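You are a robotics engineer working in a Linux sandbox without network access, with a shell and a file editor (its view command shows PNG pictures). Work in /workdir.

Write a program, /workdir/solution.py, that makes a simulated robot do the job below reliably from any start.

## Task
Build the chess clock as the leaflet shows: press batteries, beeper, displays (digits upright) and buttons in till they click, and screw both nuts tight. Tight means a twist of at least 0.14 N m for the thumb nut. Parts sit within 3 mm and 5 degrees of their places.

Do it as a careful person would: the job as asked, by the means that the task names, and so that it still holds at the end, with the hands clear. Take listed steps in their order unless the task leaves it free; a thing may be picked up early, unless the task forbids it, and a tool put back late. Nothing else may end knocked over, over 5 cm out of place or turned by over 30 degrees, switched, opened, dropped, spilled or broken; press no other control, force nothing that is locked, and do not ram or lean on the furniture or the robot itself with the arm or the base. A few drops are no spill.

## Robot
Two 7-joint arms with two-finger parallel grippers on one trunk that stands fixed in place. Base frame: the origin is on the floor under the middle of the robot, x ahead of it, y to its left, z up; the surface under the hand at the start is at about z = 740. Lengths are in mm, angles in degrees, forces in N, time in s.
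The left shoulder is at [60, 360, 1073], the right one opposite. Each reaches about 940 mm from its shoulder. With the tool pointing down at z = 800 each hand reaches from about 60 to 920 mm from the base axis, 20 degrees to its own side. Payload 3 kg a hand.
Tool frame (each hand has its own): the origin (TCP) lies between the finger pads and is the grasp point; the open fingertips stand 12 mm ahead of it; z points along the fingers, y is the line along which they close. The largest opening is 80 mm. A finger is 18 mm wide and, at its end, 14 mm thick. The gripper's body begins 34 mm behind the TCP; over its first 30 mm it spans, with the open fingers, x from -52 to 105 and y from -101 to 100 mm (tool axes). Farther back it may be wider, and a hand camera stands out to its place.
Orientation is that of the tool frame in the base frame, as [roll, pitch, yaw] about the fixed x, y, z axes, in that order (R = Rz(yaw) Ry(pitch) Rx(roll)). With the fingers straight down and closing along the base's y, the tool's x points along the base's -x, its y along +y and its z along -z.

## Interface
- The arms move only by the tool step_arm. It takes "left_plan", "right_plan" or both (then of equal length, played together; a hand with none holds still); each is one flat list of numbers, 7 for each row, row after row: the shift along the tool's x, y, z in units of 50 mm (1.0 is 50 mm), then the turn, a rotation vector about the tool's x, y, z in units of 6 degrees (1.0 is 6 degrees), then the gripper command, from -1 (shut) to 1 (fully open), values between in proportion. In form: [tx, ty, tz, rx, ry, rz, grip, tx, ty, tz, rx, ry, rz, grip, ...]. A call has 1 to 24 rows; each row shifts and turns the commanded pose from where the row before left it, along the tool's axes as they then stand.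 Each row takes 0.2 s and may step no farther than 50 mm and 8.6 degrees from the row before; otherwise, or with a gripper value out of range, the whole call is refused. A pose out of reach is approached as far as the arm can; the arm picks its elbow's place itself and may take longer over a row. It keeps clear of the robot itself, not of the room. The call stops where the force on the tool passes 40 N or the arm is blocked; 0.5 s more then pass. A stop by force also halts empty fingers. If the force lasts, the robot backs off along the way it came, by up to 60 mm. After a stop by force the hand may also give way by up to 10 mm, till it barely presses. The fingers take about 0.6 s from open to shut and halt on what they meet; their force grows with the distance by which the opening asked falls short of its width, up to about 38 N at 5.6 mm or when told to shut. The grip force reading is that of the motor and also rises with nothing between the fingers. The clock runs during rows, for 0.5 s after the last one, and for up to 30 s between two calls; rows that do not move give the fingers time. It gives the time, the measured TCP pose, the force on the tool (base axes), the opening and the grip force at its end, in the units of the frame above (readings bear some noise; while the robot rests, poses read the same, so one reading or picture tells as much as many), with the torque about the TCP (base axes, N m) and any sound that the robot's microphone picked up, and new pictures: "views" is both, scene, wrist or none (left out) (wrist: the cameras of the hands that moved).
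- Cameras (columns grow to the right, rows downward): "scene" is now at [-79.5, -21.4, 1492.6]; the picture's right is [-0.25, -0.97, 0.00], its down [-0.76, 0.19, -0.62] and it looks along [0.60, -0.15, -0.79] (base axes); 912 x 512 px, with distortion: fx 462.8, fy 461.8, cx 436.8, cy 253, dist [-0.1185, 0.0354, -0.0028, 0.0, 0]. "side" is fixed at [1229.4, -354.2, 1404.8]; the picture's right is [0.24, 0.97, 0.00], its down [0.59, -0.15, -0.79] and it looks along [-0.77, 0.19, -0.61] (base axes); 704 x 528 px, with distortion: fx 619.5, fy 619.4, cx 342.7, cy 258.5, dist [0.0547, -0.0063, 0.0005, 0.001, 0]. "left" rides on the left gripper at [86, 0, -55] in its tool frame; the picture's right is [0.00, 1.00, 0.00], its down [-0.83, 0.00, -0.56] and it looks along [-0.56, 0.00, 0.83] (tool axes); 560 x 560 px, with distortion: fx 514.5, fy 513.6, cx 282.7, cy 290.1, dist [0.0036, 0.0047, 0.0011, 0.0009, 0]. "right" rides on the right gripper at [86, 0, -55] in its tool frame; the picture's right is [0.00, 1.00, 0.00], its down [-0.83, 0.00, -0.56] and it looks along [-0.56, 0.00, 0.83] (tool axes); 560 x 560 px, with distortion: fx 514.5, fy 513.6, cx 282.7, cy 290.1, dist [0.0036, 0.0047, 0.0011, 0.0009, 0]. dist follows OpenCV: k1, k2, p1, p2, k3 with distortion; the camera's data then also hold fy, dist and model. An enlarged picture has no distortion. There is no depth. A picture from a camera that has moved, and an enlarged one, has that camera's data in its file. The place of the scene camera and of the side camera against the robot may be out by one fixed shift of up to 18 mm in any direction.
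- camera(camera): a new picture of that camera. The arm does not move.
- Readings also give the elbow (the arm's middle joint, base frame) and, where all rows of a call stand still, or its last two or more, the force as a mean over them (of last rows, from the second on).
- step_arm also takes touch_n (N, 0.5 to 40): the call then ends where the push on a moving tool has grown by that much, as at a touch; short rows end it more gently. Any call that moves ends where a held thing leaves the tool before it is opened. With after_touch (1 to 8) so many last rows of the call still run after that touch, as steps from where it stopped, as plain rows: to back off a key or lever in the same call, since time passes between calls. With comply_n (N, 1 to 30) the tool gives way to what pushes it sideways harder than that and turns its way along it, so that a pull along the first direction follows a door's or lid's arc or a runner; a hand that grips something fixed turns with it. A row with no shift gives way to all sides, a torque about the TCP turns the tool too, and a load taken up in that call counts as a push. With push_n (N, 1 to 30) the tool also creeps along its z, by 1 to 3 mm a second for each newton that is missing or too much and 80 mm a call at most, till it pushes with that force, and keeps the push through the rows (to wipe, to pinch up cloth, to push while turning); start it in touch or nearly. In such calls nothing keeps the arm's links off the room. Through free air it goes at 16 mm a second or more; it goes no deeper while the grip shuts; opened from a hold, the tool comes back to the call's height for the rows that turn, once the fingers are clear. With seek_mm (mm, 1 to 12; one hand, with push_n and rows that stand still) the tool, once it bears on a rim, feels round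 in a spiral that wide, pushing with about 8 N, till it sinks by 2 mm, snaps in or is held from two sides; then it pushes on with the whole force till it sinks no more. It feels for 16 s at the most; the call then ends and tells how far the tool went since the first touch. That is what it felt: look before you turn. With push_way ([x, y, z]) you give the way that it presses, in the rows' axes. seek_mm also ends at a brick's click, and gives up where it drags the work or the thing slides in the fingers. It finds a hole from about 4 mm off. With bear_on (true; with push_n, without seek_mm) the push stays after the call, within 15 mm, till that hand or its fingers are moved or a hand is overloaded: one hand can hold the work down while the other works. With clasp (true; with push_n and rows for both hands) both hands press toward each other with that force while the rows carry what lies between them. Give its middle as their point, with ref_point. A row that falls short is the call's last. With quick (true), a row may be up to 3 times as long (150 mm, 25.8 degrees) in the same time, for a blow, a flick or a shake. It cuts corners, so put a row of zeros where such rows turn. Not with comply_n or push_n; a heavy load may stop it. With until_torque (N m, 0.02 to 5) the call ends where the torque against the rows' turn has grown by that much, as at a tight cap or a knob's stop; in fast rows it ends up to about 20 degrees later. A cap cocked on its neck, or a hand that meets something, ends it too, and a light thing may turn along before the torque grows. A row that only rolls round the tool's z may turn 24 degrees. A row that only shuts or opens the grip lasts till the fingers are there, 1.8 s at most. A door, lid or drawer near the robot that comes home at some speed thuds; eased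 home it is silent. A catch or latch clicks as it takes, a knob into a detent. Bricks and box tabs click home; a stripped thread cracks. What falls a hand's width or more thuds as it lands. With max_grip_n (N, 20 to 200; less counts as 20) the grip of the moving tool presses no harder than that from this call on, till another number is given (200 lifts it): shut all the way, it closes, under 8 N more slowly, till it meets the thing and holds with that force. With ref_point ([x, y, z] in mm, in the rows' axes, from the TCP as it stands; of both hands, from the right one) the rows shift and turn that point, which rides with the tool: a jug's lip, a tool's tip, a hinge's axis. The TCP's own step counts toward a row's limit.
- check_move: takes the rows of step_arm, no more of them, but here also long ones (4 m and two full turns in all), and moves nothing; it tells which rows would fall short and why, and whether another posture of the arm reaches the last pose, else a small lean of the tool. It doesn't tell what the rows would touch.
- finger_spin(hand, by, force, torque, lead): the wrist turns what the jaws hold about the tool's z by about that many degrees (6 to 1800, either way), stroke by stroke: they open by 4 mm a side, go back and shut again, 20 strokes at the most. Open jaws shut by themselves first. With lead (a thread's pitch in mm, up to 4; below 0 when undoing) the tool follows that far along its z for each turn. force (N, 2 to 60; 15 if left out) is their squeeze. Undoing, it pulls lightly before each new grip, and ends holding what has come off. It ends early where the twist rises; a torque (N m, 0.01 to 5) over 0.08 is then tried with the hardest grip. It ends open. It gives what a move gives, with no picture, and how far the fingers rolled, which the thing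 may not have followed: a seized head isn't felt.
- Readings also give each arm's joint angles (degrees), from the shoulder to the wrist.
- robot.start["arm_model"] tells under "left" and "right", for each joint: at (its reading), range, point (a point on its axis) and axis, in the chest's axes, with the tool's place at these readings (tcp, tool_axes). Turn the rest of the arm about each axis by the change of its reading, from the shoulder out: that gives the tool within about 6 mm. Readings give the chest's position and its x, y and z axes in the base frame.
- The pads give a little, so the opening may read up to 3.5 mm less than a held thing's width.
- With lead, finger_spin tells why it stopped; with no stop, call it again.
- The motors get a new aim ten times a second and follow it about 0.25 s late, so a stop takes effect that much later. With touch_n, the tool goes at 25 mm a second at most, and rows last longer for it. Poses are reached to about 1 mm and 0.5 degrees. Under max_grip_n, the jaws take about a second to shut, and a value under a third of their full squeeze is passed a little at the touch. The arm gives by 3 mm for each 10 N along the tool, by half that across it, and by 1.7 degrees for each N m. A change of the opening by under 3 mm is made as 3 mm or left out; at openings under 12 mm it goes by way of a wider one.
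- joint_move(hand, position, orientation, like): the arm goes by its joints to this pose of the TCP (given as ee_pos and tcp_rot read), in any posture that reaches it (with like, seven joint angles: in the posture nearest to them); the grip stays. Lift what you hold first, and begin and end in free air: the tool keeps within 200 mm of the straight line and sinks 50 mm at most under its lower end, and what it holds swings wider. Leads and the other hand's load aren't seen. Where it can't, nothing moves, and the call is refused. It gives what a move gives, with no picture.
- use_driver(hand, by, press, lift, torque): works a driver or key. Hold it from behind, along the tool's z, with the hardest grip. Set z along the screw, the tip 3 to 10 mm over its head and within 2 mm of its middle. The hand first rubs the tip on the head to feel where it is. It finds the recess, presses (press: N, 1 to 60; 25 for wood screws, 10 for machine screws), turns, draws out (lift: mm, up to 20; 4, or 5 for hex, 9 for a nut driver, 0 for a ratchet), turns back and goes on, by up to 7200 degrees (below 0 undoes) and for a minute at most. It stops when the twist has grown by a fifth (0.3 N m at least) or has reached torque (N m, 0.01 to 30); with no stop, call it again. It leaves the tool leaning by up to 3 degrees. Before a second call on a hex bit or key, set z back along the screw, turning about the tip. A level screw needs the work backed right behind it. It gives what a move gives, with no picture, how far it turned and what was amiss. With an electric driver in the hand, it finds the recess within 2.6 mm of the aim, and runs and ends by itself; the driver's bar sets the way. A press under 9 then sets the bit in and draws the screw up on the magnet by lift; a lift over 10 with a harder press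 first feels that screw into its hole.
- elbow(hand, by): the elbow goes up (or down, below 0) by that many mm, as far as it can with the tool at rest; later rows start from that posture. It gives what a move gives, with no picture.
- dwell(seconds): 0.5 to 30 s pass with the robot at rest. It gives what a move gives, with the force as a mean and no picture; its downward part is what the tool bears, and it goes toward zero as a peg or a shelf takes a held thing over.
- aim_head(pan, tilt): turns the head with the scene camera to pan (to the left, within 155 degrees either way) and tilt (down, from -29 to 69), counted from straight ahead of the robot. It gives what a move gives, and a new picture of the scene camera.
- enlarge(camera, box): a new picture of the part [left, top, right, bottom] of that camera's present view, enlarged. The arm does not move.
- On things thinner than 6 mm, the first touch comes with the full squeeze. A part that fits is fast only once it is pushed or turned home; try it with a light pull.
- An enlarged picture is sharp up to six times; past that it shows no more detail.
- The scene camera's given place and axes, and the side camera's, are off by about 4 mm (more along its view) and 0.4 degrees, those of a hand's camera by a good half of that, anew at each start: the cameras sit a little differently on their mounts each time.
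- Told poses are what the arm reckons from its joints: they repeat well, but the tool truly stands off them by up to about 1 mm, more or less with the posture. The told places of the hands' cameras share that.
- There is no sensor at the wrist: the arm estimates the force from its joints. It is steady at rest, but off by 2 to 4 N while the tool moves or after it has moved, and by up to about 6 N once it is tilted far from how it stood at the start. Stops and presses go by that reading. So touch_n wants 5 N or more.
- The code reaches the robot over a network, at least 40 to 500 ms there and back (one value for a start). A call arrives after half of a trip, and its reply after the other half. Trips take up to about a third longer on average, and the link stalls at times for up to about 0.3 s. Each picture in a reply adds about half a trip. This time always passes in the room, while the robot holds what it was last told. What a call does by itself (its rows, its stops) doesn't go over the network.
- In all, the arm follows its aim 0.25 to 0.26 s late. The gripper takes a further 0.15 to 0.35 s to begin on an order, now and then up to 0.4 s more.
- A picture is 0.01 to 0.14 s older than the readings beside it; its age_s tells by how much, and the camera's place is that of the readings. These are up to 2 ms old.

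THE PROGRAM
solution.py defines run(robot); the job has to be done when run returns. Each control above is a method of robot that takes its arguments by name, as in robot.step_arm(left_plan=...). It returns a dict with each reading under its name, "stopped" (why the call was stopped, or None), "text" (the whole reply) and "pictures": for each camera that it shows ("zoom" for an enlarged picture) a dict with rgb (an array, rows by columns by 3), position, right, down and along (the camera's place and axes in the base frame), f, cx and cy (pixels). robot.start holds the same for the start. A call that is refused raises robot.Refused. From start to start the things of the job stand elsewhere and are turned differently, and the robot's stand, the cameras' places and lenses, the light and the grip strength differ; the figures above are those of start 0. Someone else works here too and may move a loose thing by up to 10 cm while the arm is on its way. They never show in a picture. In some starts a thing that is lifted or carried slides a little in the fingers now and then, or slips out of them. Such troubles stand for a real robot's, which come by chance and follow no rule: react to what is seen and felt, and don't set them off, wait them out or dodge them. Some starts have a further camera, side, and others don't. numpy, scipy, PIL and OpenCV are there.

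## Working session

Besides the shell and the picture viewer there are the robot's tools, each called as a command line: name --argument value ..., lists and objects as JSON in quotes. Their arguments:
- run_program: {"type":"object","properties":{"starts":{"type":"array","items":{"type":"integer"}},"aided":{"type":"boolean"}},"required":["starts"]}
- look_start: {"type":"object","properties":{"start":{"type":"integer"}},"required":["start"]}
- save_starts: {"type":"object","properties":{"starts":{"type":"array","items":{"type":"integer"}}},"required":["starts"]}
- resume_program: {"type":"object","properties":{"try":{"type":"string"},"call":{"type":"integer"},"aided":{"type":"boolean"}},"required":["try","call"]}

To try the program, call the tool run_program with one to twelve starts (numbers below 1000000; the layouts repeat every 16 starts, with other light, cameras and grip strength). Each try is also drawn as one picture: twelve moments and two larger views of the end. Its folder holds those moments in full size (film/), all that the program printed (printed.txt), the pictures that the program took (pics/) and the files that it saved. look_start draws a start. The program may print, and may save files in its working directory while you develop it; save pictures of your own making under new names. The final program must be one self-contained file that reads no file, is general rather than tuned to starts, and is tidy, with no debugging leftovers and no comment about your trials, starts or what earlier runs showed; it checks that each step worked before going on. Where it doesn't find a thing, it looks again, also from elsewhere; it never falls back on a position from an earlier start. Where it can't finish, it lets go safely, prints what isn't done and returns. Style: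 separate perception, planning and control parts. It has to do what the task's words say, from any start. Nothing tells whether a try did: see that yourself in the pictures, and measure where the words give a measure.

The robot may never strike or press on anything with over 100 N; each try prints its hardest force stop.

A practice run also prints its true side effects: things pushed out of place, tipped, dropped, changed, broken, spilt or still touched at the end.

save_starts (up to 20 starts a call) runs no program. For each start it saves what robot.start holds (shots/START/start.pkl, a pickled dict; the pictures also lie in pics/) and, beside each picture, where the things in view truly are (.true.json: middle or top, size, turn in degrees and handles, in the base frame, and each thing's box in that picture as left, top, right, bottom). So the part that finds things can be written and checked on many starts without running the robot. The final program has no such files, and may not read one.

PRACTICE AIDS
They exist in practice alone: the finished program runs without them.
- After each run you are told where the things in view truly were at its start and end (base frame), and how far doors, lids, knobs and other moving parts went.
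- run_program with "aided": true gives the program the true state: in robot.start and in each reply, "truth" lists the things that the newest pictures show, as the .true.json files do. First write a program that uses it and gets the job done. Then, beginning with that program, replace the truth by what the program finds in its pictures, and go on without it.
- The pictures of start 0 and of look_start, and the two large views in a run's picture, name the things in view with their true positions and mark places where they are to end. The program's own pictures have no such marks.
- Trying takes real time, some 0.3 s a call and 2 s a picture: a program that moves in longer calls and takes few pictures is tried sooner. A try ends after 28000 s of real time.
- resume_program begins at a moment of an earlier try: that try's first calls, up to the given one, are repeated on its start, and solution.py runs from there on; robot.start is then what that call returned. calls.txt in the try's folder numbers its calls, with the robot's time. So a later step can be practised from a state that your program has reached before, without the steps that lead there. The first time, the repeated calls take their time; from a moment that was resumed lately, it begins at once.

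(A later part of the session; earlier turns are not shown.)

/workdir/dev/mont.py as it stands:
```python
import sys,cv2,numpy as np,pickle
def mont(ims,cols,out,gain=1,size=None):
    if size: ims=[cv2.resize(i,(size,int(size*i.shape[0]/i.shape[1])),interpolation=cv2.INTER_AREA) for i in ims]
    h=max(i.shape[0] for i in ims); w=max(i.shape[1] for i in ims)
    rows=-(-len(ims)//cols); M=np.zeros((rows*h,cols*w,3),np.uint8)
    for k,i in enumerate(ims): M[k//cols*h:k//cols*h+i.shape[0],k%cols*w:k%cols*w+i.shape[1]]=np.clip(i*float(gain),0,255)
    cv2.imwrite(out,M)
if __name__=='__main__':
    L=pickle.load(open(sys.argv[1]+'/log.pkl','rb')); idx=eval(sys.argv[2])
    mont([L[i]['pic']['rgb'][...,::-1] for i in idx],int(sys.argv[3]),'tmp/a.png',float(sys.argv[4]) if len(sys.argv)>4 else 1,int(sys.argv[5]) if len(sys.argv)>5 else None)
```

```bash
cd /workdir && cat src/28_palette.py src/30_view.py src/32_search.py
```

```text
# ======================================================================================
# Perception: colours, pictures, and the finding and fitting of shapes in them
# ======================================================================================

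# Shades of each colour, as tints (see below) relative to the table's: weight, middle, spread.
SHADES = [
    ("table", 0.77, (0.004, -0.002, -0.04), (0.019, 0.016, 0.21)),
    ("table", 0.23, (0.009, -0.009, -0.35), (0.024, 0.018, 0.36)),
    ("wood", 0.44, (0.342, -0.456, 0.09), (0.020, 0.027, 0.18)),
    ("wood", 0.39, (0.311, -0.396, 0.08), (0.018, 0.029, 0.27)),
    ("wood", 0.17, (0.360, -0.489, -0.72), (0.040, 0.074, 0.44)),
    ("red", 0.28, (0.643, -0.110, -0.41), (0.166, 0.020, 0.29)),
    ("red", 0.40, (1.053, -0.092, -0.64), (0.107, 0.020, 0.21)),
    ("red", 0.33, (1.107, -0.038, -1.49), (0.379, 0.058, 0.39)),
    ("green", 0.20, (-0.224, -0.383, -0.25), (0.122, 0.078, 0.28)),
    ("green", 0.35, (-0.656, -0.614, -0.71), (0.102, 0.048, 0.19)),
    ("green", 0.44, (-0.904, -0.694, -0.89), (0.053, 0.026, 0.18)),
    ("glass", 0.46, (0.109, -0.259, 0.27), (0.016, 0.029, 0.18)),
    ("glass", 0.54, (0.098, -0.279, 0.12), (0.016, 0.018, 0.23)),
    ("black", 0.45, (0.167, -0.111, -0.90), (0.028, 0.024, 0.30)),
    ("black", 0.21, (0.262, -0.268, -1.37), (0.127, 0.118, 0.37)),
    ("black", 0.33, (0.016, -0.002, -1.57), (0.048, 0.037, 0.30)),
    ("orange", 0.38, (0.555, -0.871, -0.16), (0.037, 0.191, 0.29)),
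    ("orange", 0.62, (0.623, -1.532, -0.56), (0.023, 0.243, 0.29)),
    ("brass", 0.49, (0.415, -1.109, -0.35), (0.024, 0.100, 0.31)),
    ("brass", 0.27, (0.240, -0.904, -0.87), (0.034, 0.162, 0.19)),
    ("brass", 0.24, (0.449, -1.316, -1.03), (0.059, 0.120, 0.30)),
    ("cream", 0.47, (0.209, -0.257, 0.38), (0.015, 0.020, 0.22)),
    ("cream", 0.36, (0.210, -0.266, 0.22), (0.017, 0.021, 0.25)),
    ("cream", 0.18, (0.165, -0.214, -0.39), (0.053, 0.063, 0.27)),
    ("white", 0.65, (0.181, -0.162, 0.45), (0.016, 0.016, 0.22)),
    ("white", 0.17, (0.206, -0.183, -0.21), (0.078, 0.061, 0.27)),
    ("white", 0.18, (0.297, -0.340, -0.37), (0.019, 0.030, 0.17)),
]
COLOURS = list(dict.fromkeys(name for name, *_ in SHADES))


def tints(rgb):
    """Red against green, blue against green, and brightness, all as logarithms."""
    log = np.log(np.asarray(rgb, np.float32) + 6)
    return np.stack([log[..., 0] - log[..., 1], log[..., 2] - log[..., 1], log.mean(-1)], -1)


class Palette:
    """Tells colours apart for one camera, whose cast it takes from the blue table."""

    MIDDLES = np.array([middle for _, _, middle, _ in SHADES], np.float32)
    SPREADS = np.array([spread for *_, spread in SHADES], np.float32)
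    MEMBERS = np.array([[weight * (name == colour) for colour in COLOURS] for name, weight, *_ in SHADES], np.float32)

    def __init__(self, rgb):
        pixels = tints(cv2.blur(rgb, (5, 5))[::3, ::3]).reshape(-1, 3)
        pixels = pixels[pixels[:, 2] > np.percentile(pixels[:, 2], 90) - 0.9]
        blueness = pixels[:, 1] - pixels[:, 0]
        self.cast = np.median(pixels[np.abs(blueness - np.percentile(blueness, 90)) < 0.03], axis=0)
        for _ in range(3):
            near = np.linalg.norm(pixels[:, :2] - self.cast[:2], axis=1) < 0.05
            self.cast = np.median(pixels[near], axis=0)

    def shares(self, rgb):
        """For each pixel, how likely each of COLOURS is."""
        tint = (tints(rgb) - self.cast).reshape(-1, 3)
        sharp = self.SPREADS ** -2
        square = tint ** 2 @ sharp.T - 2 * tint @ (self.MIDDLES * sharp).T + (self.MIDDLES ** 2 * sharp).sum(1)
        density = (1 + square / 7) ** -5 / self.SPREADS.prod(1) @ self.MEMBERS
        return (density / (density.sum(1, keepdims=True) + 0.3)).reshape(*np.shape(rgb)[:-1], -1)


def colour_weights(names, own):
    """Turns colour names into weights on COLOURS; the ground round a part is 'not its own'."""
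    weights = (np.asarray(names)[..., None] == np.array(COLOURS)).astype(np.float32)
    weights[np.isin(names, ("", "other")), COLOURS.index(own)] = -1
    return weights


class View:
    """An undistorted picture with its camera; correction is the camera's error on its mount."""

    def __init__(self, picture, correction=None, palette=None):
        self.focal = np.array([picture["f"], picture.get("fy", picture["f"])], float)
        self.centre = np.array([picture["cx"], picture["cy"]], float)
        self.rgb = np.ascontiguousarray(picture["rgb"])
        if "dist" in picture:
            matrix = np.diag([*self.focal, 1.0])
            matrix[:2, 2] = self.centre
            self.rgb = cv2.undistort(self.rgb, matrix, np.array(picture["dist"], float))
        self.size = np.array(self.rgb.shape[1::-1])
        self.told = camera_pose(picture)
        self.camera = self.told @ (correction or Pose())
        self.smooth = cv2.GaussianBlur(self.rgb.astype(np.float32), (0, 0), 0.8)
        self.palette = palette or Palette(self.rgb)
        self.screens = []                   # (shape, pose) of things that hide parts of the view

    def project(self, points):
        local = self.camera.inverse()(points)
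        return local[..., :2] / np.maximum(local[..., 2:], 1e-3) * self.focal + self.centre

    def rays(self, pixels):
        """Directions through the pixels, each one unit deep."""
        flat = (np.asarray(pixels, float) - self.centre) / self.focal
        return np.concatenate([flat, np.ones_like(flat[..., :1])], -1) @ self.camera.R.T

    def at_height(self, pixels, z):
        rays = self.rays(pixels)
        return self.camera.p + rays * ((z - self.camera.p[2]) / rays[..., 2:])

    def depth(self, points):
        return (np.asarray(points, float) - self.camera.p) @ self.camera.R[:, 2]

    def scale(self, point):
        """Pixels per mm at that point."""
        return float(self.focal[0] / max(self.depth(point), 1.0))

    def contains(self, pixels, margin=0.0):
        return ((pixels >= margin) & (pixels <= self.size - 1 - margin)).all(-1)

    def hidden(self, points, skin=-0.6):
        covered = np.zeros(len(points), bool)
        for shape, pose in self.screens:
            inverse = pose.inverse()
            covered |= shape.hides(inverse(self.camera.p), inverse(points), skin)
        return covered

    def shows(self, points):
        points = np.atleast_2d(points)
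        return self.contains(self.project(points)) & ~self.hidden(points)

    def expected_colours(self, shape, pose, pixels):
        """The colours that the shape would give these pixels."""
        names = shape.colours_along(pose.inverse()(self.camera.p), self.rays(pixels.reshape(-1, 2)) @ pose.R)
        return names.reshape(pixels.shape[:-1])

    def colours(self, pixels):
        return self.palette.shares(sample(self.smooth, pixels))


def camera_pose(picture):
    axes = np.array([picture["right"], picture["down"], picture["along"]], float).T
    left, _, right = np.linalg.svd(axes)
    return Pose(picture["position"], left @ right)


def stitched(pictures):
    """One picture from enlarged parts of the same view."""
    focal = float(np.median([picture["f"] for picture in pictures]))
    spans = [np.array([[0, 0], np.array(picture["rgb"].shape[1::-1]) - 1]) - [picture["cx"], picture["cy"]]
             for picture in pictures]
    corners = np.vstack([span * focal / picture["f"] for span, picture in zip(spans, pictures)])
    centre, size = -corners.min(0), np.ptp(corners, axis=0).astype(int)
    rgb = np.zeros((size[1], size[0], 3), np.uint8)
    for picture in pictures:
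        gain = focal / picture["f"]
        shift = centre - gain * np.array([picture["cx"], picture["cy"]])
        cv2.warpAffine(np.ascontiguousarray(picture["rgb"]), np.c_[gain * np.eye(2), shift], size.tolist(),
                       rgb, cv2.INTER_LINEAR, cv2.BORDER_TRANSPARENT)
    return {**pictures[0], "rgb": rgb, "f": focal, "cx": centre[0], "cy": centre[1]}


def sample(image, pixels):
    """Bilinear values of an image at a two-dimensional array of pixel places."""
    pixels = pixels.astype(np.float32)
    return cv2.remap(image, pixels[..., 0], pixels[..., 1], cv2.INTER_LINEAR,
                     borderMode=cv2.BORDER_REPLICATE)


def pixel_grid(low, high, step):
    return np.stack(np.meshgrid(np.arange(low[0], high[0], step), np.arange(low[1], high[1], step)), -1)


class Edges:
    """The edge points of a shape that a view shows, and where the picture has their edges."""

    def __init__(self, view, shape, pose):
        self.view, self.shape, self.pose = view, shape, pose
        self.scale = view.scale(pose.p)
        eye = pose.inverse()(view.camera.p)
        points, tangents, curves = shape.edges(eye)
        pixels = view.project(pose(points))
        along = view.project(pose(points + 0.1 * tangents)) - pixels
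        keep = view.contains(pixels, 4) & (np.linalg.norm(along, axis=1) > 0.025 * self.scale)
        keep[keep] = ~shape.hides(eye, points[keep]) & ~view.hidden(pose(points[keep]))
        self.points, self.curves, self.pixels = points[keep], curves[keep], pixels[keep]
        self.normals = unit(along[keep]) @ np.array([[0.0, 1.0], [-1.0, 0.0]])
        self.found = np.zeros(len(self.points))
        self.weights = np.zeros(len(self.points))

    def __len__(self):
        return len(self.points)

    def _profiles(self, offsets, breadth):
        sideways = self.normals[:, ::-1] * [1, -1]
        line = self.pixels[:, None] + offsets[None, :, None] * self.normals[:, None]
        return sum(sample(self.view.smooth, line + shift * sideways[:, None])
                   for shift in (-breadth, 0, breadth)) / 3

    def match_colour(self, reach):
        """Finds along each normal, within reach (mm), where the colours change as they should."""
        sides = [self.view.expected_colours(self.shape, self.pose, self.pixels + step * self.scale * self.normals)
                 for step in (-0.7, 0.7)]
        before, after = (np.maximum(colour_weights(names, self.shape.colour), 0) for names in sides)
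        pitch = max(0.6, reach * self.scale / 14)
        depth = max(3, int(round(1.2 * self.scale / pitch)))
        count = int(np.ceil(reach * self.scale / pitch)) + depth
        offsets = (np.arange(2 * count) - count + 0.5) * pitch
        profile = np.einsum("pok,pk->po", self.view.palette.shares(self._profiles(offsets, 1.0)), before - after)
        sums = np.pad(np.cumsum(profile, 1), ((0, 0), (1, 0)))
        drop = (2 * sums[:, depth:-depth] - sums[:, :-2 * depth] - sums[:, 2 * depth:]) / depth
        places = np.arange(depth - count, count - depth + 1) * pitch
        best = (drop * np.exp(-0.7 * (places / (reach * self.scale)) ** 2)).argmax(1)
        self.found = places[best]
        self.weights = np.clip((drop[np.arange(len(best)), best] - 0.2) / 0.3, 0, 1)

    def match_contrast(self, reach):
        """Finds along each normal, within reach (mm), the clearest step in the picture."""
        reach = max(1.5, reach * self.scale)
        pitch = max(0.5, reach / 12)
        count = int(np.ceil(reach / pitch)) + 3
        offsets = np.arange(-count, count + 1) * pitch
        profile = self._profiles(offsets, 1.5)
        slope = np.linalg.norm(profile[:, 4:] - profile[:, :-4], axis=2)
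        middle, places = slope[:, 1:-1], offsets[3:-3]
        peak = (middle >= slope[:, :-2]) & (middle > slope[:, 2:])
        best = (peak * np.sqrt(middle) * np.exp(-(places / reach) ** 2)).argmax(1)
        rows = np.arange(len(best))
        before, top, after = slope[rows, best], slope[rows, best + 1], slope[rows, best + 2]
        bend = np.minimum(before - 2 * top + after, -1e-6)
        self.found = places[best] + pitch * np.clip((before - after) / (2 * bend), -0.5, 0.5)
        self.weights = peak[rows, best] * np.clip((top - 4.0) / 14.0, 0, 1)

    def misses(self, pose):
        """How far, in pixels, the edges at this pose lie from those found."""
        return ((self.view.project(pose(self.points)) - self.pixels) * self.normals).sum(1) - self.found

    def slopes(self, pose):
        """Change of the misses with a nudge of the pose."""
        view, world = self.view, pose(self.points)
        local = view.camera.inverse()(world)
        scaled = self.normals * view.focal / local[:, 2:]
        gradient = np.c_[scaled, -(scaled * local[:, :2]).sum(1) / local[:, 2]] @ view.camera.R.T
        return np.c_[gradient, np.radians(np.cross(world - pose.p, gradient))]

    def trust(self, misses, reach):
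        """Least-squares weights that pass over stray matches; the wider the search, the less."""
        noise = max(0.6, 0.4 * reach * self.scale)
        return self.weights / (1 + (misses / noise) ** 2) ** 2 / (2 * noise) ** 2


def matched_edges(views, shape, pose, by_colour, reach):
    """For each view that shows the shape, its edges with their matches."""
    edges = [seen for seen in (Edges(view, shape, pose) for view in views) if len(seen)]
    for seen in edges:
        (seen.match_colour if by_colour else seen.match_contrast)(reach)
    return edges


ROUGH_STAGES = [(True, 6.0), (True, 3.5), (True, 2.0), (True, 1.2)]
FINE_STAGES = [(False, 1.0), (False, 0.7), (False, 0.45), (False, 0.35)]


def fit(views, shape, pose, spread, stages=ROUGH_STAGES + FINE_STAGES, prior=None):
    """The pose at which the shape's edges meet the pictures'; spread is the doubt about prior."""
    prior, firmness = prior or pose, np.diag(np.asarray(spread, float) ** -2)
    for by_colour, reach in stages:
        edges = matched_edges(views, shape, pose, by_colour, reach)
        for _ in range(3):
            matrix, pull = firmness.copy(), firmness @ prior.offset_from(pose)
            for seen in edges:
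                misses, slopes = seen.misses(pose), seen.slopes(pose)
                weighted = slopes.T * seen.trust(misses, reach)
                matrix += weighted @ slopes
                pull -= weighted @ misses
            pose = pose.nudged(np.linalg.solve(matrix, pull))
    return pose


def edge_support(views, shape, pose):
    """The share of the shape's visible edges that the pictures bear out."""
    shares = [seen.weights * np.exp(-(seen.found / max(1.2, 0.4 * seen.scale)) ** 2)
              for seen in matched_edges(views, shape, pose, False, 0.8)]
    return float(np.concatenate(shares).mean()) if shares else 0.0


class Sighting:
    """A pose of a kind of thing, and how well a view bears it out (1 is perfect)."""

    def __init__(self, kind, pose, score):
        self.kind, self.pose, self.score = kind, pose, score

    @property
    def centre(self):
        return self.pose(self.kind.middle)


class Stencil:
    """The colours that a shape gives a coarse grid of pixels, with a rim of ground round it."""

    CELLS = 40

    def __init__(self, view, kind, pose):
        centre = pose(kind.middle)
        self.step = view.scale(centre) * kind.span / self.CELLS
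        self.origin = view.project(centre)
        corners = (view.project(pose(kind.shape.corners)) - self.origin) / self.step
        self.low = np.floor(corners.min(0).clip(-self.CELLS)).astype(int) - 3
        self.cells = pixel_grid(self.low, corners.max(0).clip(None, self.CELLS) + 4, 1)
        self.pixels = self.origin + self.step * self.cells
        names = view.expected_colours(kind.shape, pose, self.pixels)
        near = cv2.dilate((names != "").astype(np.uint8), np.ones((5, 5), np.uint8)) > 0
        self.weights = colour_weights(names, kind.shape.colour) * near[..., None]
        groups = [(names == name) & near for name in np.unique(names) if name != "any"]
        whole = sum(np.sqrt(group.sum()) for group in groups if (self.weights[group] > 0).any())
        for group in groups:
            own = (self.weights[group] > 0).any()
            self.weights[group] /= np.sqrt(group.sum()) * whole if own else 1.6 * max(group.sum(), 20)


def visible_colours(view, pixels, depth):
    """Colour shares at the pixels, and which of the pixels show things at that depth at all."""
    points = view.camera.p + depth * view.rays(pixels.reshape(-1, 2))
    free = view.contains(pixels) & ~view.hidden(points).reshape(pixels.shape[:-1])
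    return view.colours(pixels), free


def colour_support(view, kind, pose):
    """How well the colours in the picture agree with the shape at that pose."""
    stencil = Stencil(view, kind, pose)
    shares, free = visible_colours(view, stencil.pixels, view.depth(pose(kind.middle)))
    seen = np.maximum(stencil.weights[free], 0).sum()
    return float((stencil.weights * shares)[free].sum() / max(seen, 0.4))


def mark_support(view, shape, pose):
    """From -1 to 1: whether the shape's dark marks are there, if the view can show them."""
    contrasts = []
    for pair in shape.marks:
        pair = np.array(pair, float)
        if view.shows(pose(pair)).all() and not shape.hides(pose.inverse()(view.camera.p), pair, 0).any():
            dark, light = tints(sample(view.smooth, view.project(pose(pair))[None]))[0, :, 2]
            contrasts.append(np.clip((light - dark) / 0.2 - 1, -1, 1))
    return float(np.mean(contrasts)) if contrasts else 0.0


def judge(view, kind, pose):
    score = (colour_support(view, kind, pose) + edge_support([view], kind.shape, pose)) / 2
    return Sighting(kind, pose, score + 0.1 * mark_support(view, kind.shape, pose))


def rest_poses(kind, rest, yaws):
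    if kind.round and rest.tilt % 180 < 1:
        yaws = [0]
    return [flat_pose([0, 0, 0], yaw) @ rest for yaw in yaws]


def stencil_matches(view, kind, pixel, floor, reach, poses):
    """For each resting pose, its best place within reach (mm) of a pixel, with its score."""
    matches, seen = [], {}
    for pose in poses:
        middle = pose(kind.middle)
        level_z = floor + middle[2]
        centre = view.at_height(pixel, level_z)
        stencil = Stencil(view, kind, pose.shifted(centre - middle))
        shift = int(reach * Stencil.CELLS / kind.span) + 1
        edge = Stencil.CELLS + 5 + shift
        if round(level_z) not in seen:
            pixels = pixel + stencil.step * pixel_grid([-edge] * 2, [edge + 1] * 2, 1)
            shares, free = visible_colours(view, pixels, view.depth(centre))
            seen[round(level_z)] = np.where(free[..., None], shares, np.float32(0.3))
        left, top = stencil.low + edge - shift
        rows, columns = np.array(stencil.weights.shape[:2]) + 2 * shift
        window = seen[round(level_z)][top:top + rows, left:left + columns]
        scores = sum(cv2.matchTemplate(np.ascontiguousarray(window[..., index]),
                                       np.ascontiguousarray(stencil.weights[..., index]), cv2.TM_CCORR)
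                     for index in np.flatnonzero(stencil.weights.any((0, 1))))
        _, score, _, cell = cv2.minMaxLoc(scores)
        found = view.at_height(pixel + stencil.step * (np.array(cell) - shift), level_z)
        matches.append((score, pose.shifted(found - middle)))
    return matches


def resting_spread(kind):
    return [10, 10, 0.4 + kind.sway * kind.span / 200, kind.sway, kind.sway, 15]


def stages_for(kind):
    """Matching stages that begin with a reach to suit the kind's size."""
    wide = [(True, kind.span * share) for share in (0.06, 0.04) if kind.span * share > 6]
    return wide + [stage for stage in ROUGH_STAGES if stage[1] < kind.span / 7] + FINE_STAGES[:3]


def best_near(view, kind, pixel, floor, reach, yaws=range(0, 360, 12)):
    """The best sighting of a kind within reach (mm) of a pixel, resting on that floor."""
    rivals = []
    for rest in kind.rests:
        matches = stencil_matches(view, kind, pixel, floor, reach, rest_poses(kind, rest, yaws))
        score, pose = max(matches, key=lambda match: match[0])
        rivals.append((score, pose, rest))
        turned = [match for match in matches if abs(wrap(turn_of(match[1].R @ pose.R.T)[2])) > 150]
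        if turned and kind is not BATTERY and kind is not ROCKER:
            rivals.append((*max(turned, key=lambda match: match[0]), rest))
    bar = max(0.2, max(rival[0] for rival in rivals) - 0.2)
    sightings = []
    for score, pose, rest in rivals:
        if score >= bar:
            pose = fit([view], kind.shape, pose, resting_spread(kind), stages_for(kind))
            sightings.append(judge(view, kind, pose))
            sightings[-1].score -= 0.0 if rest is kind.rests[0] else 0.03
    return max(sightings, key=lambda sighting: sighting.score, default=None)


class ColourMap:
    """A view's colours at a coarse pitch, with what is already accounted for struck out."""

    def __init__(self, view, pitch):
        self.view = view
        self.step = pitch * view.scale(view.at_height(view.size / 2, TABLE_Z))
        self.pixels = pixel_grid([0, 0], view.size, self.step)
        self.shares = view.colours(self.pixels)
        self.open = np.ones(self.pixels.shape[:2], bool)

    def strike(self, shape, pose, grounds=(), margin=2):
        """Strikes out a thing, but for those of its colours on which another thing would show."""
        corners = self.view.project(pose(shape.corners))
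        inside = np.ones_like(self.open)
        if self.view.depth(pose(shape.corners)).min() > 1:
            inside = ((self.pixels >= corners.min(0)) & (self.pixels <= corners.max(0))).all(-1)
        covered = np.zeros(self.open.shape, np.uint8)
        covered[inside] = ~np.isin(self.view.expected_colours(shape, pose, self.pixels[inside]), ("", *grounds))
        self.open &= cv2.dilate(covered, np.ones((2 * margin + 1,) * 2, np.uint8)) == 0

    def blobs(self, colours, least, solid=False):
        """Middle pixel and size (mm) of each patch of these colours with at least that area (mm2)."""
        share = sum(self.shares[..., COLOURS.index(colour)] for colour in colours)
        mask = ((cv2.blur(share, (3, 3)) > 0.45) & self.open).astype(np.uint8)
        if solid:
            mask = cv2.morphologyEx(mask, cv2.MORPH_OPEN, np.ones((7, 7), np.uint8))
        _, _, stats, middles = cv2.connectedComponentsWithStats(mask)
        found = []
        for (*_, width, height, area), middle in zip(stats[1:], middles[1:]):
            pixel = middle * self.step
            pitch = self.step / self.view.scale(self.view.at_height(pixel, TABLE_Z))
            if area * pitch ** 2 >= least:
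                found.append((pixel, max(width, height) * pitch))
        return found
```

```bash
cd /workdir && cat src/34_calibrate.py src/36_world.py src/50_kin.py src/60_control.py
```

```text
def calibrate(views, targets, doubt):
    """A camera's error on its mount, known to doubt (mm), and the poses of what it sees.

    Each target is a shape, its rough pose and the spread of that pose.
    """
    spreads = [[doubt] * 3 + [0.4] * 3] + [[0.2] * 3 + [0.04] * 3] * len(views)
    spreads += [spread for _, _, spread in targets]
    firmness = np.array(spreads, float).ravel() ** -2
    state, first_target = np.zeros((len(spreads), 6)), 1 + len(views)
    start = views[0].told.inverse() @ views[0].camera

    def arrange():
        correction = start.nudged(state[0])
        for view, error in zip(views, state[1:]):
            view.camera = view.told.nudged(error) @ correction
        return correction, [pose.nudged(step) for (_, pose, _), step in zip(targets, state[first_target:])]

    for by_colour, reach in ROUGH_STAGES + FINE_STAGES:
        matches = [(index, seen) for index, pose in enumerate(arrange()[1])
                   for seen in matched_edges(views, targets[index][0], pose, by_colour, reach)]
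        for _ in range(3):
            poses = arrange()[1]
            matrix, pull = np.diag(firmness), -firmness * state.ravel()
            for index, seen in matches:
                misses, camera = seen.misses(poses[index]), seen.view.camera
                slopes = np.zeros((len(seen), *state.shape))
                slopes[:, first_target + index] = seen.slopes(poses[index])
                shift = -slopes[:, first_target + index, :3]
                swing = np.radians(np.cross(poses[index](seen.points) - camera.p, shift))
                slopes[:, 0] = np.c_[shift @ seen.view.told.R, swing @ seen.view.told.R]
                slopes[:, 1 + views.index(seen.view)] = np.c_[shift, swing]
                slopes = slopes.reshape(len(seen), -1)
                weighted = slopes.T * seen.trust(misses, reach)
                matrix += weighted @ slopes
                pull -= weighted @ misses
            state += np.linalg.solve(matrix, pull).reshape(state.shape)
    return arrange()


class Thing:
    """Something on the table; doubt is how far (mm) its pose may be out."""

    def __init__(self, kind, pose, doubt=2.0):
        self.kind, self.pose, self.doubt = kind, pose, doubt

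    @property
    def centre(self):
        return self.pose(self.kind.middle)

    @property
    def outline(self):
        return self.pose(self.kind.shape.corners)

    @property
    def screen(self):
        return self.kind.shape, self.pose

    def distance(self, points):
        return self.kind.shape.distance(self.pose.inverse()(np.atleast_2d(points)))


class World:
    """What is known of the table: its outline, the things on it and how far the clock is built."""

    LEAST_SCORE = 0.5

    def __init__(self):
        self.outline = None
        self.things = []
        self.clock = Thing(CASE, Pose())    # its kind grows with each part that goes in
        self.seated = {}                    # slot: the part's pose in the case's frame

    def of_kind(self, *kinds):
        return [thing for thing in self.things if thing.kind in kinds]

    def others(self, *skipped):
        return [thing for thing in self.things if thing not in skipped]

    def still_loose(self, kind):
        return kind.count - sum(slot.kind is kind for slot in self.seated)

    def seat(self, slot, pose):
        """Takes a part into the clock's shape."""
        self.seated[slot] = pose
        shape = case_shape()
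        for done, place in self.seated.items():
            shape.include(done.kind.shape, place)
        self.clock.kind = Kind("clock", shape)

    def inside_by(self, point):
        """How far within the table's edge a point lies."""
        return cv2.pointPolygonTest(self.outline, (float(point[0]), float(point[1])), True)

    def floor_under(self, point):
        probe = [point[0], point[1], TABLE_Z + TRAY_HEIGHT / 2]
        on_tray = any(tray.distance(probe)[0] < 0 for tray in self.of_kind(*TRAYS))
        return TABLE_Z + TRAY_HEIGHT * on_tray

    def find_table(self, view):
        colours = ColourMap(view, 3.0)
        blue = (colours.shares[..., COLOURS.index("table")] > 0.5).astype(np.uint8)
        _, labels, stats, _ = cv2.connectedComponentsWithStats(
            cv2.morphologyEx(blue, cv2.MORPH_OPEN, np.ones((3, 3), np.uint8)))
        points = view.at_height(colours.pixels[labels == 1 + stats[1:, 4].argmax()], TABLE_Z)
        self.outline = cv2.convexHull(points[:, :2].astype(np.float32))[:, 0]

    def table_map(self, view, pitch, known=()):
        """A colour map of the table alone, without the view's screens and the known things."""
        colours = ColourMap(view, pitch)
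        points = view.at_height(colours.pixels, TABLE_Z + 5)
        for a, b in zip(self.outline, np.roll(self.outline, -1, axis=0)):
            colours.open &= (points[..., :2] - a) @ [a[1] - b[1], b[0] - a[0]] >= 0
        for shape, pose in view.screens:
            colours.strike(shape, pose, margin=5)
        for thing in known:
            strike_thing(colours, thing)
        return colours

    def find_leaflet(self, view):
        blobs = self.table_map(view, 3.0).blobs(["white"], 12000)
        sightings = [best_near(view, LEAFLET, pixel, TABLE_Z, 220, range(-132, -47, 6)) for pixel, _ in blobs]
        return best_of(sightings, 1, 0.4)

    def find(self, colours, kind, count):
        """The best sightings of a kind among what the colour map leaves open."""
        sightings = []
        for pixel, size in colours.blobs([kind.shape.colour], 0.06 * kind.span ** 2 / (1 + 2 * (kind is ROCKER))):
            floor = self.floor_under(colours.view.at_height(pixel, TABLE_Z + 15))
            reach = max(0.3 * kind.span, min(size / 2, kind.span) - 0.2 * kind.span)
            sightings.append(best_near(colours.view, kind, pixel, floor, reach))
        return best_of(sightings, count, self.LEAST_SCORE - 0.1 * (kind.span > 150))

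    def survey(self, wide, close):
        """Finds everything anew in a wide and a close picture of the whole table."""
        self.find_table(wide)
        self.things = [Thing(LEAFLET, found.pose, 8.0) for found in self.find_leaflet(wide)]
        colours = self.table_map(close, 1.3, self.things)
        for kind in [*TRAYS, self.clock.kind, *PARTS]:
            for found in self.find(colours, kind, self.still_loose(kind)):
                thing = self.clock if kind is self.clock.kind else Thing(kind, found.pose)
                thing.pose, thing.doubt = found.pose, 2.0
                self.things.append(thing)
                strike_thing(colours, thing)

    def sight(self, view, thing, reach):
        """The thing's best sighting near where it is believed to be, if that is good enough."""
        kind = thing.kind
        rivals = [judge(view, kind, fit([view], kind.shape, thing.pose, resting_spread(kind), stages_for(kind)))]
        if reach:
            floors = {self.floor_under(thing.centre + 12 * level(angle)) for angle in range(0, 360, 90)}
            rivals += [best_near(view, kind, view.project(thing.centre), floor, reach) for floor in floors]
        return next(iter(best_of(rivals, 1, self.LEAST_SCORE)), None)

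    def strangers(self, view, point, radius):
        """Whether something that is not accounted for shows near a point."""
        colours = self.table_map(view, 1.0)
        for thing in self.others(*self.of_kind(*TRAYS)):
            colours.strike(*thing.screen, margin=int(3 + 2 * thing.doubt))
        blobs = [blob for name in ("red", "green", "glass", "orange", "brass", "cream", "white")
                 for blob in colours.blobs([name], 90, solid=True)]
        return any(np.linalg.norm(view.at_height(pixel, point[2]) - point) < radius for pixel, _ in blobs)


def strike_thing(colours, thing):
    if thing.kind is LEAFLET:
        colours.strike(*thing.screen, margin=6)
    else:
        colours.strike(*thing.screen, ("wood", "red", "green") if thing.kind.span > 150 else ())


def best_of(sightings, count, least):
    """The best so many of the sightings that are good enough and lie apart."""
    kept = []
    for sighting in sorted(filter(None, sightings), key=lambda sighting: -sighting.score):
        apart = all(np.linalg.norm(sighting.centre - other.centre) > 11 for other in kept)
        if sighting.score >= least and apart:
            kept.append(sighting)
    return kept[:count]


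# ======================================================================================
# Planning: reach, clearance and the choice of grasps
# ======================================================================================


class Kinematics:
    """One arm's joints, from the robot's own description of them."""

    EASY = np.array([0.0, 25.0, 0.0, 110.0, 0.0, 50.0, -45.0])
    STIFFNESS = np.array([0.25, 0.2, 1.0, 0.2, 0.3, 0.2, 0.1])

    def __init__(self, model, chest):
        self.rest = np.array(model["at"], float)
        self.limits = np.array(model["range"], float)
        self.points = chest(model["point"])
        self.axes = unit(model["axis"]) @ chest.R.T
        self.tool = chest @ Pose(model["tcp"], unit(model["tool_axes"]).T)
        self.shoulder = self.points[0]

    def chain(self, joints):
        """Points on the joint axes, the axes and the tool's pose."""
        moved, points, axes = Pose(), [], []
        for point, axis, rot in zip(self.points, self.axes,
                                    turn(self.axes * (joints - self.rest)[:, None])):
            points.append(moved(point))
            axes.append(moved.R @ axis)
            moved = moved @ Pose(point - rot @ point, rot)
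        return np.array(points), np.array(axes), moved @ self.tool

    def strain(self, joints):
        """How awkward a posture is: far from the easy one, near a limit, or stretched out."""
        room = np.minimum(joints - self.limits[:, 0], self.limits[:, 1] - joints)
        return float(np.linalg.norm(self.STIFFNESS * (joints - self.EASY))
                     + 2 * np.maximum(25 - room, 0).sum() + 2 * max(60 - joints[3], 0))

    def settle(self, target, seed, bias=None, margin=7.0):
        """Joints that reach target, found from seed and drawn towards bias; None if it fails."""
        low, high = self.limits[:, 0] + margin, self.limits[:, 1] - margin
        low[3] = max(low[3], 36.0)
        bias = self.EASY if bias is None else bias
        joints = np.clip(seed, low, high)
        for step in range(40):
            points, axes, tool = self.chain(joints)
            miss = target.offset_from(tool) * [1, 1, 1, 4, 4, 4]
            slopes = np.vstack([np.radians(np.cross(axes, tool.p - points)).T, 4 * axes.T])
            pull = (0.05 * self.STIFFNESS) ** 2
            change, free = np.zeros(7), np.ones(7, bool)
            for _ in range(3):
                part = slopes[:, free]
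                change[:] = 0
                change[free] = np.linalg.solve(
                    part.T @ part + np.diag(pull[free] + 0.002 + 1e-3 * np.linalg.norm(miss)),
                    part.T @ miss + (pull * (bias - joints))[free])
                stuck = ((joints <= low) & (change < 0)) | ((joints >= high) & (change > 0))
                if not stuck.any():
                    break
                free &= ~stuck
            change *= min(1.0, 30 / max(np.abs(change).max(), 1e-9))
            joints = np.clip(joints + change, low, high)
            if np.abs(change).max() < 0.3:
                break
        miss = target.offset_from(self.chain(joints)[2])
        return joints if np.linalg.norm(miss[:3]) < 1.5 and np.linalg.norm(miss[3:]) < 1 else None

    def posture(self, target):
        """The least awkward joints for a tool pose, or None where it is out of reach."""
        wrist = target.p - 207 * target.R[:, 2]
        if np.linalg.norm(wrist - self.shoulder) > 810:
            return None
        seed = self.EASY.copy()
        seed[0] = heading(wrist - self.shoulder) * self.axes[0, 2]
        _, axes, tool = self.chain(seed)
        tipped = shortest_turn(tool.R[:, 2], target.R[:, 2])
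        roll = turn_of(target.R @ (tipped @ tool.R).T) @ (tipped @ axes[6])
        found = []
        for last in seed[6] + roll + np.array([-360.0, 0.0, 360.0]):
            if self.limits[6, 0] - 50 < last < self.limits[6, 1] + 50:
                found.append(self.settle(target, np.r_[seed[:6], last]))
        return min((joints for joints in found if joints is not None), key=self.strain, default=None)


# ======================================================================================
# Control: the arms and their cameras
# ======================================================================================


class Setback(Exception):
    """A step did not work out; it may be tried again."""


class Link:
    """Calls the robot and keeps its newest readings."""

    def __init__(self, robot):
        self.robot = robot
        self.readings = dict(robot.start)

    def call(self, name, **arguments):
        try:
            reply = getattr(self.robot, name)(**arguments)
        except self.robot.Refused as refusal:
            raise Setback(f"{name} was refused: {refusal}") from None
        self.readings.update(reply)
        return reply


class Arm:
    """One arm with its gripper and its camera."""

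    ROW_SHIFT, ROW_TURN, CALL_ROWS = 45.0, 8.0, 24

    def __init__(self, link, name):
        self.link, self.name = link, name
        start = link.readings
        chest = Pose(start["chest position"], np.array(start["chest axes"], float).T)
        self.kinematics = Kinematics(start["arm_model"][name], chest)
        self.side = 1.0 if name == "left" else -1.0
        self.aim = self.pose                # the commanded pose, from which rows are counted
        self.opening = min(self.width, 80.0)
        self.lens = View(start["pictures"][name])
        self.told_mount = self.pose.inverse() @ self.lens.told
        self.correction = Pose()

    def reading(self, what):
        return self.link.readings[f"{self.name}_{what}"]

    @property
    def pose(self):
        angles = self.reading("tcp_rot")
        return Pose(self.reading("ee_pos"), Rotation.from_euler("xyz", angles, degrees=True).as_matrix())

    @property
    def joints(self):
        return np.array(self.reading("joint angles"), float)

    @property
    def width(self):
        return float(self.reading("grip_width"))

    @property
    def force(self):
        return np.array(self.reading("contact_force"), float)

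    @property
    def mount(self):
        """The camera's pose in the tool frame."""
        return self.told_mount @ self.correction

    def play(self, poses, **options):
        """Sends one row for each pose; returns the last reply."""
        reply = None
        for first in range(0, len(poses), self.CALL_ROWS):
            plan = []
            for pose in poses[first:first + self.CALL_ROWS]:
                step = self.aim.inverse() @ pose
                plan += [*step.p / 50, *turn_of(step.R) / 6, self.opening / 40 - 1]
                self.aim = pose
            try:
                reply = self.link.call("step_arm", **{f"{self.name}_plan": [float(v) for v in plan]}, **options)
            except Setback:
                self.aim = self.pose
                raise
            if reply["stopped"] or "push_n" in options or "comply_n" in options:
                self.aim = self.pose
                break
        return reply

    def rows_along(self, poses, shift=ROW_SHIFT):
        """Poses one row apart that lead from the present aim through the given ones."""
        rows, last = [], self.aim
        for pose in poses:
            step = pose.offset_from(last)
            count = int(max(np.linalg.norm(step[:3]) / shift, np.linalg.norm(step[3:]) / self.ROW_TURN)) + 1
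            rows += [last.towards(pose, (index + 1) / count) for index in range(count)]
            last = pose
        return rows

    def move(self, *poses, shift=ROW_SHIFT):
        """Straight moves through free air."""
        reply = self.play(self.rows_along(poses, shift))
        if reply["stopped"]:
            raise Setback(f"the {self.name} arm was stopped: {reply['stopped']}")
        if np.linalg.norm(self.pose.p - self.aim.p) > 5:
            raise Setback(f"the {self.name} arm fell short of its aim")

    def swing(self, pose, joints):
        """A move by the joints into the given posture."""
        angles = Rotation.from_matrix(pose.R).as_euler("xyz", degrees=True)
        reply = self.link.call("joint_move", hand=self.name, position=pose.p.tolist(),
                               orientation=angles.tolist(), like=joints.tolist())
        self.aim = self.pose if reply["stopped"] else pose
        if reply["stopped"]:
            raise Setback(f"the {self.name} arm was stopped: {reply['stopped']}")

    def set_opening(self, opening, **options):
        self.opening = float(np.clip(opening, 0, 80))
        return self.play([self.aim], **options)

    def photograph(self, points=None, margin=0.0):
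        """A picture of the hand camera, enlarged to the given points and margin (mm) round them."""
        if points is not None:
            self.lens.camera = self.pose @ self.mount
            box = zoom_box(self.lens, np.atleast_2d(points), margin)
            if box is not None:
                reply = self.link.call("enlarge", camera=self.name, box=box)
                return View(reply["pictures"]["zoom"], self.correction)
        return View(self.link.call("camera", camera=self.name)["pictures"][self.name], self.correction)


def zoom_box(view, points, margin):
    """A box of the view's own proportions round the points; None if it is nearly the whole view."""
    pixels = view.project(points)
    spare = margin * view.scale(points.mean(0))
    low = np.clip(pixels.min(0) - spare, 0, view.size)
    high = np.clip(pixels.max(0) + spare, 0, view.size)
    share = max(((high - low) / view.size).max(), 1 / 5)
    if share > 0.88:
        return None
    half = view.size * share / 2
    middle = np.clip((low + high) / 2, half, view.size - half)
    return [int(round(v)) for v in (*(middle - half), *(middle + half))]


def viewing_pose(arm, point, yaw, lean, distance):
    """The tool pose that puts the point in the middle of the hand camera's picture."""
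    axes = tool_axes(yaw, lean)
    return Pose(np.asarray(point, float) - axes @ arm.mount([0, 0, distance]), axes)
```

```bash
cd /workdir && cat dev/core.py dev/data.py dev/collect.py tmp/t10.py tmp/truth.py; ls runs; ls start0/pics
```

```text
import glob,pickle,sys
from scipy.optimize import least_squares
for f in sorted(glob.glob('/workdir/src/*.py')): exec(compile(open(f).read(),f,'exec'))
def draw(view,shape,pose,k=1,im=None,col=(0,255,255),gain=1.0):
    if im is None: im=cv2.resize(np.clip(view.rgb[...,::-1]*gain,0,255).astype('u1'),None,fx=k,fy=k,interpolation=cv2.INTER_CUBIC)
    e=Edges(view,shape,pose)
    for u in (e.pixels+.5)*k-.5: cv2.circle(im,(int(u[0]*16),int(u[1]*16)),12,col,-1,cv2.LINE_AA,4)
    return im
sys.path.insert(0,'/workdir/dev')
from mont import mont
exec(open('/workdir/dev/measure.py').read())
import os
RUNS=['010_start%d'%i for i in (16,18,19,23,24,25,26,27,28,29,30)]
SH={'clock case':case_shape(),'clock cover':cover_shape(),'circuit board':board_shape(),'clock display':display_shape(),'battery':battery_shape(),'beeper':beeper_shape(),'push button':button_shape(),'thumb nut':nut_shape(),'white plunger':plunger_shape('white'),'black plunger':plunger_shape('black'),'rocker bar':rocker_shape()}
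def log(run): return pickle.load(open(f'/workdir/runs/{run}/log.pkl','rb'))
def hand_of(l):
    r=l['read']; p=np.array(l['pic']['position'])
    return 'left' if np.linalg.norm(p-r['left_ee_pos'])<np.linalg.norm(p-r['right_ee_pos']) else 'right'
def truth_pose(t):
    sh=SH[t['name']]; lo,hi=sh.bounds; mid=(lo+hi)/2; R=turn([0,0,t['yaw']])
    if t['name']=='battery': R=R@turn([0,90,0])
    elif t['name']=='thumb nut' and t['tilt']>60: R=R@turn([90,0,0])
    elif t['tilt']>60: R=R@turn([0,90,0])
    return Pose(np.array(t['centre'])-R@mid,R)
def feat(rgb):
    l=np.log(rgb.astype('f4')+6); return np.stack([l[...,0]-l[...,1],l[...,2]-l[...,1],l.mean(-1)],-1)
def paint(v,sh,P,step=2):
    u,w=np.meshgrid(np.arange(0,v.size[0],step),np.arange(0,v.size[1],step)); px=np.stack([u,w],-1).reshape(-1,2); inv=P.inverse()
    c=v.project(P(sh.corners)); k=((px>=c.min(0))&(px<=c.max(0))).all(1); out=np.full(len(px),'',dtype='U8')
    if k.any(): out[k]=sh.colours_along(inv(v.camera.p),v.rays(px[k])@P.R)
    return out.reshape(u.shape)
def reportN(sets,shape,reach=.9,minv=0.1):
    D={}
    for views,P in sets:
      for e in matched_edges(views,shape,P,False,reach):
        m=e.misses(P)/e.scale; g=e.slopes(P)[:,:3]@P.R/e.scale
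        for c in np.unique(e.curves):
            k=e.curves==c; D.setdefault(c,[]).append((e.points[k],g[k],m[k],e.weights[k]))
    for c,l in sorted(D.items()):
        pts,g,m,w=[np.concatenate(a) for a in zip(*l)]
        if w.sum()<15: continue
        if c<=shape.curve_of.max():
            ap=shape.points[shape.curve_of==c]; at=shape.tangents[shape.curve_of==c]; mid=ap.mean(0); ring=np.abs(at.mean(0)).max()<.5
            if ring: rad=np.linalg.norm(ap[0]-mid); g=np.c_[g,(g*unit(pts-mid)).sum(1)]
        else:
            f=shape.flanks[(c-shape.curve_of.max()-1)//2]; mid=np.array([f[0],f[1],(f[2][1]+f[3][1])/2]); rad=(f[2][0]+f[3][0])/2; ring=True
            g=np.c_[g,(g*unit((pts-mid)*[1,1,0])).sum(1)]
        if ring and abs(mid[0])+abs(mid[1])<.01: g[:,:2]=0
        d=np.zeros(g.shape[1])
        for it in range(15):
            r=m+g@d; ww=w/(1+(r/max(.2,.8-it*.1))**2)**2; A=g.T@(g*ww[:,None])+np.eye(len(d))*.5; d=np.linalg.solve(A,-g.T@(ww*m))
        inl=(w*(np.abs(m+g@d)<.25)).sum()/len(w)
        f=lambda v:','.join('%.1f'%x for x in v); f2=lambda v:','.join('%.2f'%x for x in v)
        if np.abs(d).max()>minv or inl<.4: print(' ',('flank' if c>shape.curve_of.max() else 'ring') if ring else 'L'+'xyz'[np.abs(at[0]).argmax()],f(mid),'d',f2(d[:3]),(f'r {rad:.2f}>{rad+d[3]:.2f}' if ring else ''),f'in{inl:.2f}')
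def items(names=None):
    CAL=pickle.load(open('/workdir/tmp/cal.pkl','rb'))
    for run in RUNS:
        L=log(run); pal={}
        for i,l in enumerate(L):
            h=hand_of(l)
            if l['tag']=='calib' and h not in pal: pal[h]=View(l['pic']).palette
            if l['tag']=='top' and i+1<len(L) and L[i+1]['tag']=='hover' and (run,h) in CAL and CAL[run,h][3]>=4 and (not names or l['thing']['name'] in names):
                yield run,h,l['thing'],[View(k['pic'],Pose().nudged(CAL[run,h][0]),pal[h]) for k in L[i:i+2]]
import pickle
def run(robot):
    link=Link(robot); A={h:Arm(link,h) for h in('left','right')}; log=[]
    c0=link.call
    def call(name,**k):
        r=c0(name,**k)
        if r.get('pictures'): log.append(dict(tag=TAG[0],pic=list(r['pictures'].values())[0],read={k:v for k,v in link.readings.items() if k not in('pictures','truth','arm_model')},thing=TAG[1]))
        return r
    link.call=call; TAG=['scene',None]
    def travel(a,T):
        q1=a.kinematics.posture(T); q0=a.joints; z=max(880,a.aim.p[2],T.p[2])
        P=[Pose([*a.aim.p[:2],z],a.aim.R)]; p0=P[0].p; p1=np.array([*T.p[:2],z]); n=int(np.abs(q1-q0).max()/40)+1
        for i in range(1,n): P.append(Pose(p0+(p1-p0)*i/n,a.kinematics.chain(q0+(q1-q0)*i/n)[2].R))
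        a.move(*P,Pose(p1,T.R),T)
        if np.abs(a.joints-q1).max()>25: print('reposture',a.joints,q1.round()); a.swing(T,q1)
    def park(a): travel(a,Pose([430,a.side*500,1000],tool_axes(0)))
    for a in A.values(): park(a)
    TAG[0]='head'; r=link.call('aim_head',pan=-6,tilt=47); v=View(r['pictures']['scene']); T=list(r['truth'])
    TAG[0]='tile'
    for x0,x1 in((330,640),(620,1050)):
        for y in(-560,-250,60,370):
            pts=np.array([[x,y+d,745] for x in(x0,x1) for d in(-160,160)]); link.call('enlarge',camera='scene',box=zoom_box(v,pts,5))
    rng=np.random.default_rng(int(T[0]['centre'][0]))
    for h,a in A.items():
        t=[t for t in T if t['name']=='clock case'][0]; c=np.array(t['centre'])-[0,0,10]; TAG[:]=['calib',t]; y0=heading(c-a.kinematics.shoulder)
        for yaw,lean,d in ((0,25,300),(0,0,200),(0,0,280),(-75,0,220),(75,0,220),(-40,20,220),(40,20,220),(0,38,200)):
            U=viewing_pose(a,c,y0+yaw,lean,d)
            if a.kinematics.posture(U) is None: continue
            travel(a,U); a.photograph()
        for t in sorted(T,key=lambda t:t['centre'][1]):
            c=np.array(t['centre'])
            if (c[1]>0)!=(h=='left'): continue
            TAG[:]=['top',t]; size=max(t['size'])/2; yaw0=heading(c-a.kinematics.shoulder)*.5
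            try:
                U=viewing_pose(a,c,yaw0,28,280 if size>50 else 230)
                if a.kinematics.posture(U) is None: print('no top',t); continue
                travel(a,U); a.photograph(c,size+55)
                TAG[0]='hover'
                for yaw,lean in ((yaw0+rng.uniform(-100,100)*(c[0]<740),0),(yaw0,0),(yaw0,12)):
                    U=viewing_pose(a,c,yaw,lean,200 if size>50 else 160)
                    if a.kinematics.posture(U) is not None: break
                else: print('no hover',t); continue
                travel(a,U); a.photograph(c,size+20)
            except Setback as e: print(t['name'],e)
        park(a)
    pickle.dump(log,open('log.pkl','wb'))
exec(open('/workdir/dev/data.py').read())
import time
sys.path.insert(0,'tmp'); from truth import things
CAL=pickle.load(open('/workdir/tmp/cal.pkl','rb'))
NM={'case':'clock case','cover':'clock cover','board':'circuit board','display':'clock display','button':'push button','nut':'thumb nut'}
for run in [RUNS[int(i)] for i in sys.argv[1:]] or RUNS:
    t0=time.time(); L=log(run); w=View(L[0]['pic']); v=View(stitched([l['pic'] for l in L if l['tag']=='tile']),None,w.palette); T=things(int(run[-2:])%16)
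    W=World(); W.survey(w,v); c=max((CAL[run,h] for h in('left','right')),key=lambda c:c[3]); P=Pose(c[1],c[2]); off=P.p-W.clock.pose.p
    v.camera=v.camera.shifted(off)
    cor,_=calibrate([v],[(CASE.shape,P,[.2,.2,.2,.05,.05,.05])]+[(t.kind.shape,t.pose.shifted(off),[10,10,.3,.1,.1,3]) for t in W.of_kind(COVER,*TRAYS)],12)
    v.camera=v.told@cor; w.camera=w.told@cor; W.survey(w,v); out=''
    for kind in [LEAFLET,*TRAYS,CASE,*PARTS]:
        l=W.of_kind(kind); out+=f' {kind.name[:4]}'+('' if len(l)==kind.count else ' MISSING')
        for t in l:
            tt=min([x for x in T if x['name']==NM.get(kind.name,kind.name)],key=lambda x:np.linalg.norm(t.centre-x['centre']),default=None)
            if tt:
                d=np.linalg.norm(t.centre-tt['centre']); ax=t.pose.R[:,2 if kind.round else 0]; dy=wrap(heading(ax)-tt['yaw'],180 if kind in(BATTERY,ROCKER) else 360)
                out+=f' {d:.0f}'+(f'y{dy:.0f}' if abs(ax[2])<.5 and abs(dy)>5 else '')
    print(run[-2:],f'{time.time()-t0:.0f}s',cor.offset_from(Pose()).round(1),out)
import json,glob,sys
def things(i):
    out=[]
    for f in glob.glob(f'shots/{i}/pics/*.true.json'):
        for t in json.load(open(f))['things']:
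            if not any(t['name']==o['name'] and t['centre']==o['centre'] for o in out): out.append(t)
    return sorted(out,key=lambda t:t['name'])
if __name__=='__main__':
  for i in range(16):
    T=things(i)
    print(i,len(T),'; '.join(f"{t['name'].replace('clock ','').replace('push ','').replace('circuit ','')} {int(t['centre'][0])},{int(t['centre'][1])},{int(t['centre'][2])} y{int(t['yaw'])}"+(f" t{t['tilt']}" if t['tilt'] else '') for t in T))
002_start5
003_start4
004_start4
005_start6
006_start4
007_start4
008_start4
009_start16
009_start17
010_start16
010_start18
010_start19
010_start21
010_start23
010_start24
010_start25
010_start26
010_start27
010_start28
010_start29
010_start30
000_left.json
000_left.png
000_right.json
000_right.png
000_scene.json
000_scene.png
000_side.json
000_side.png
```

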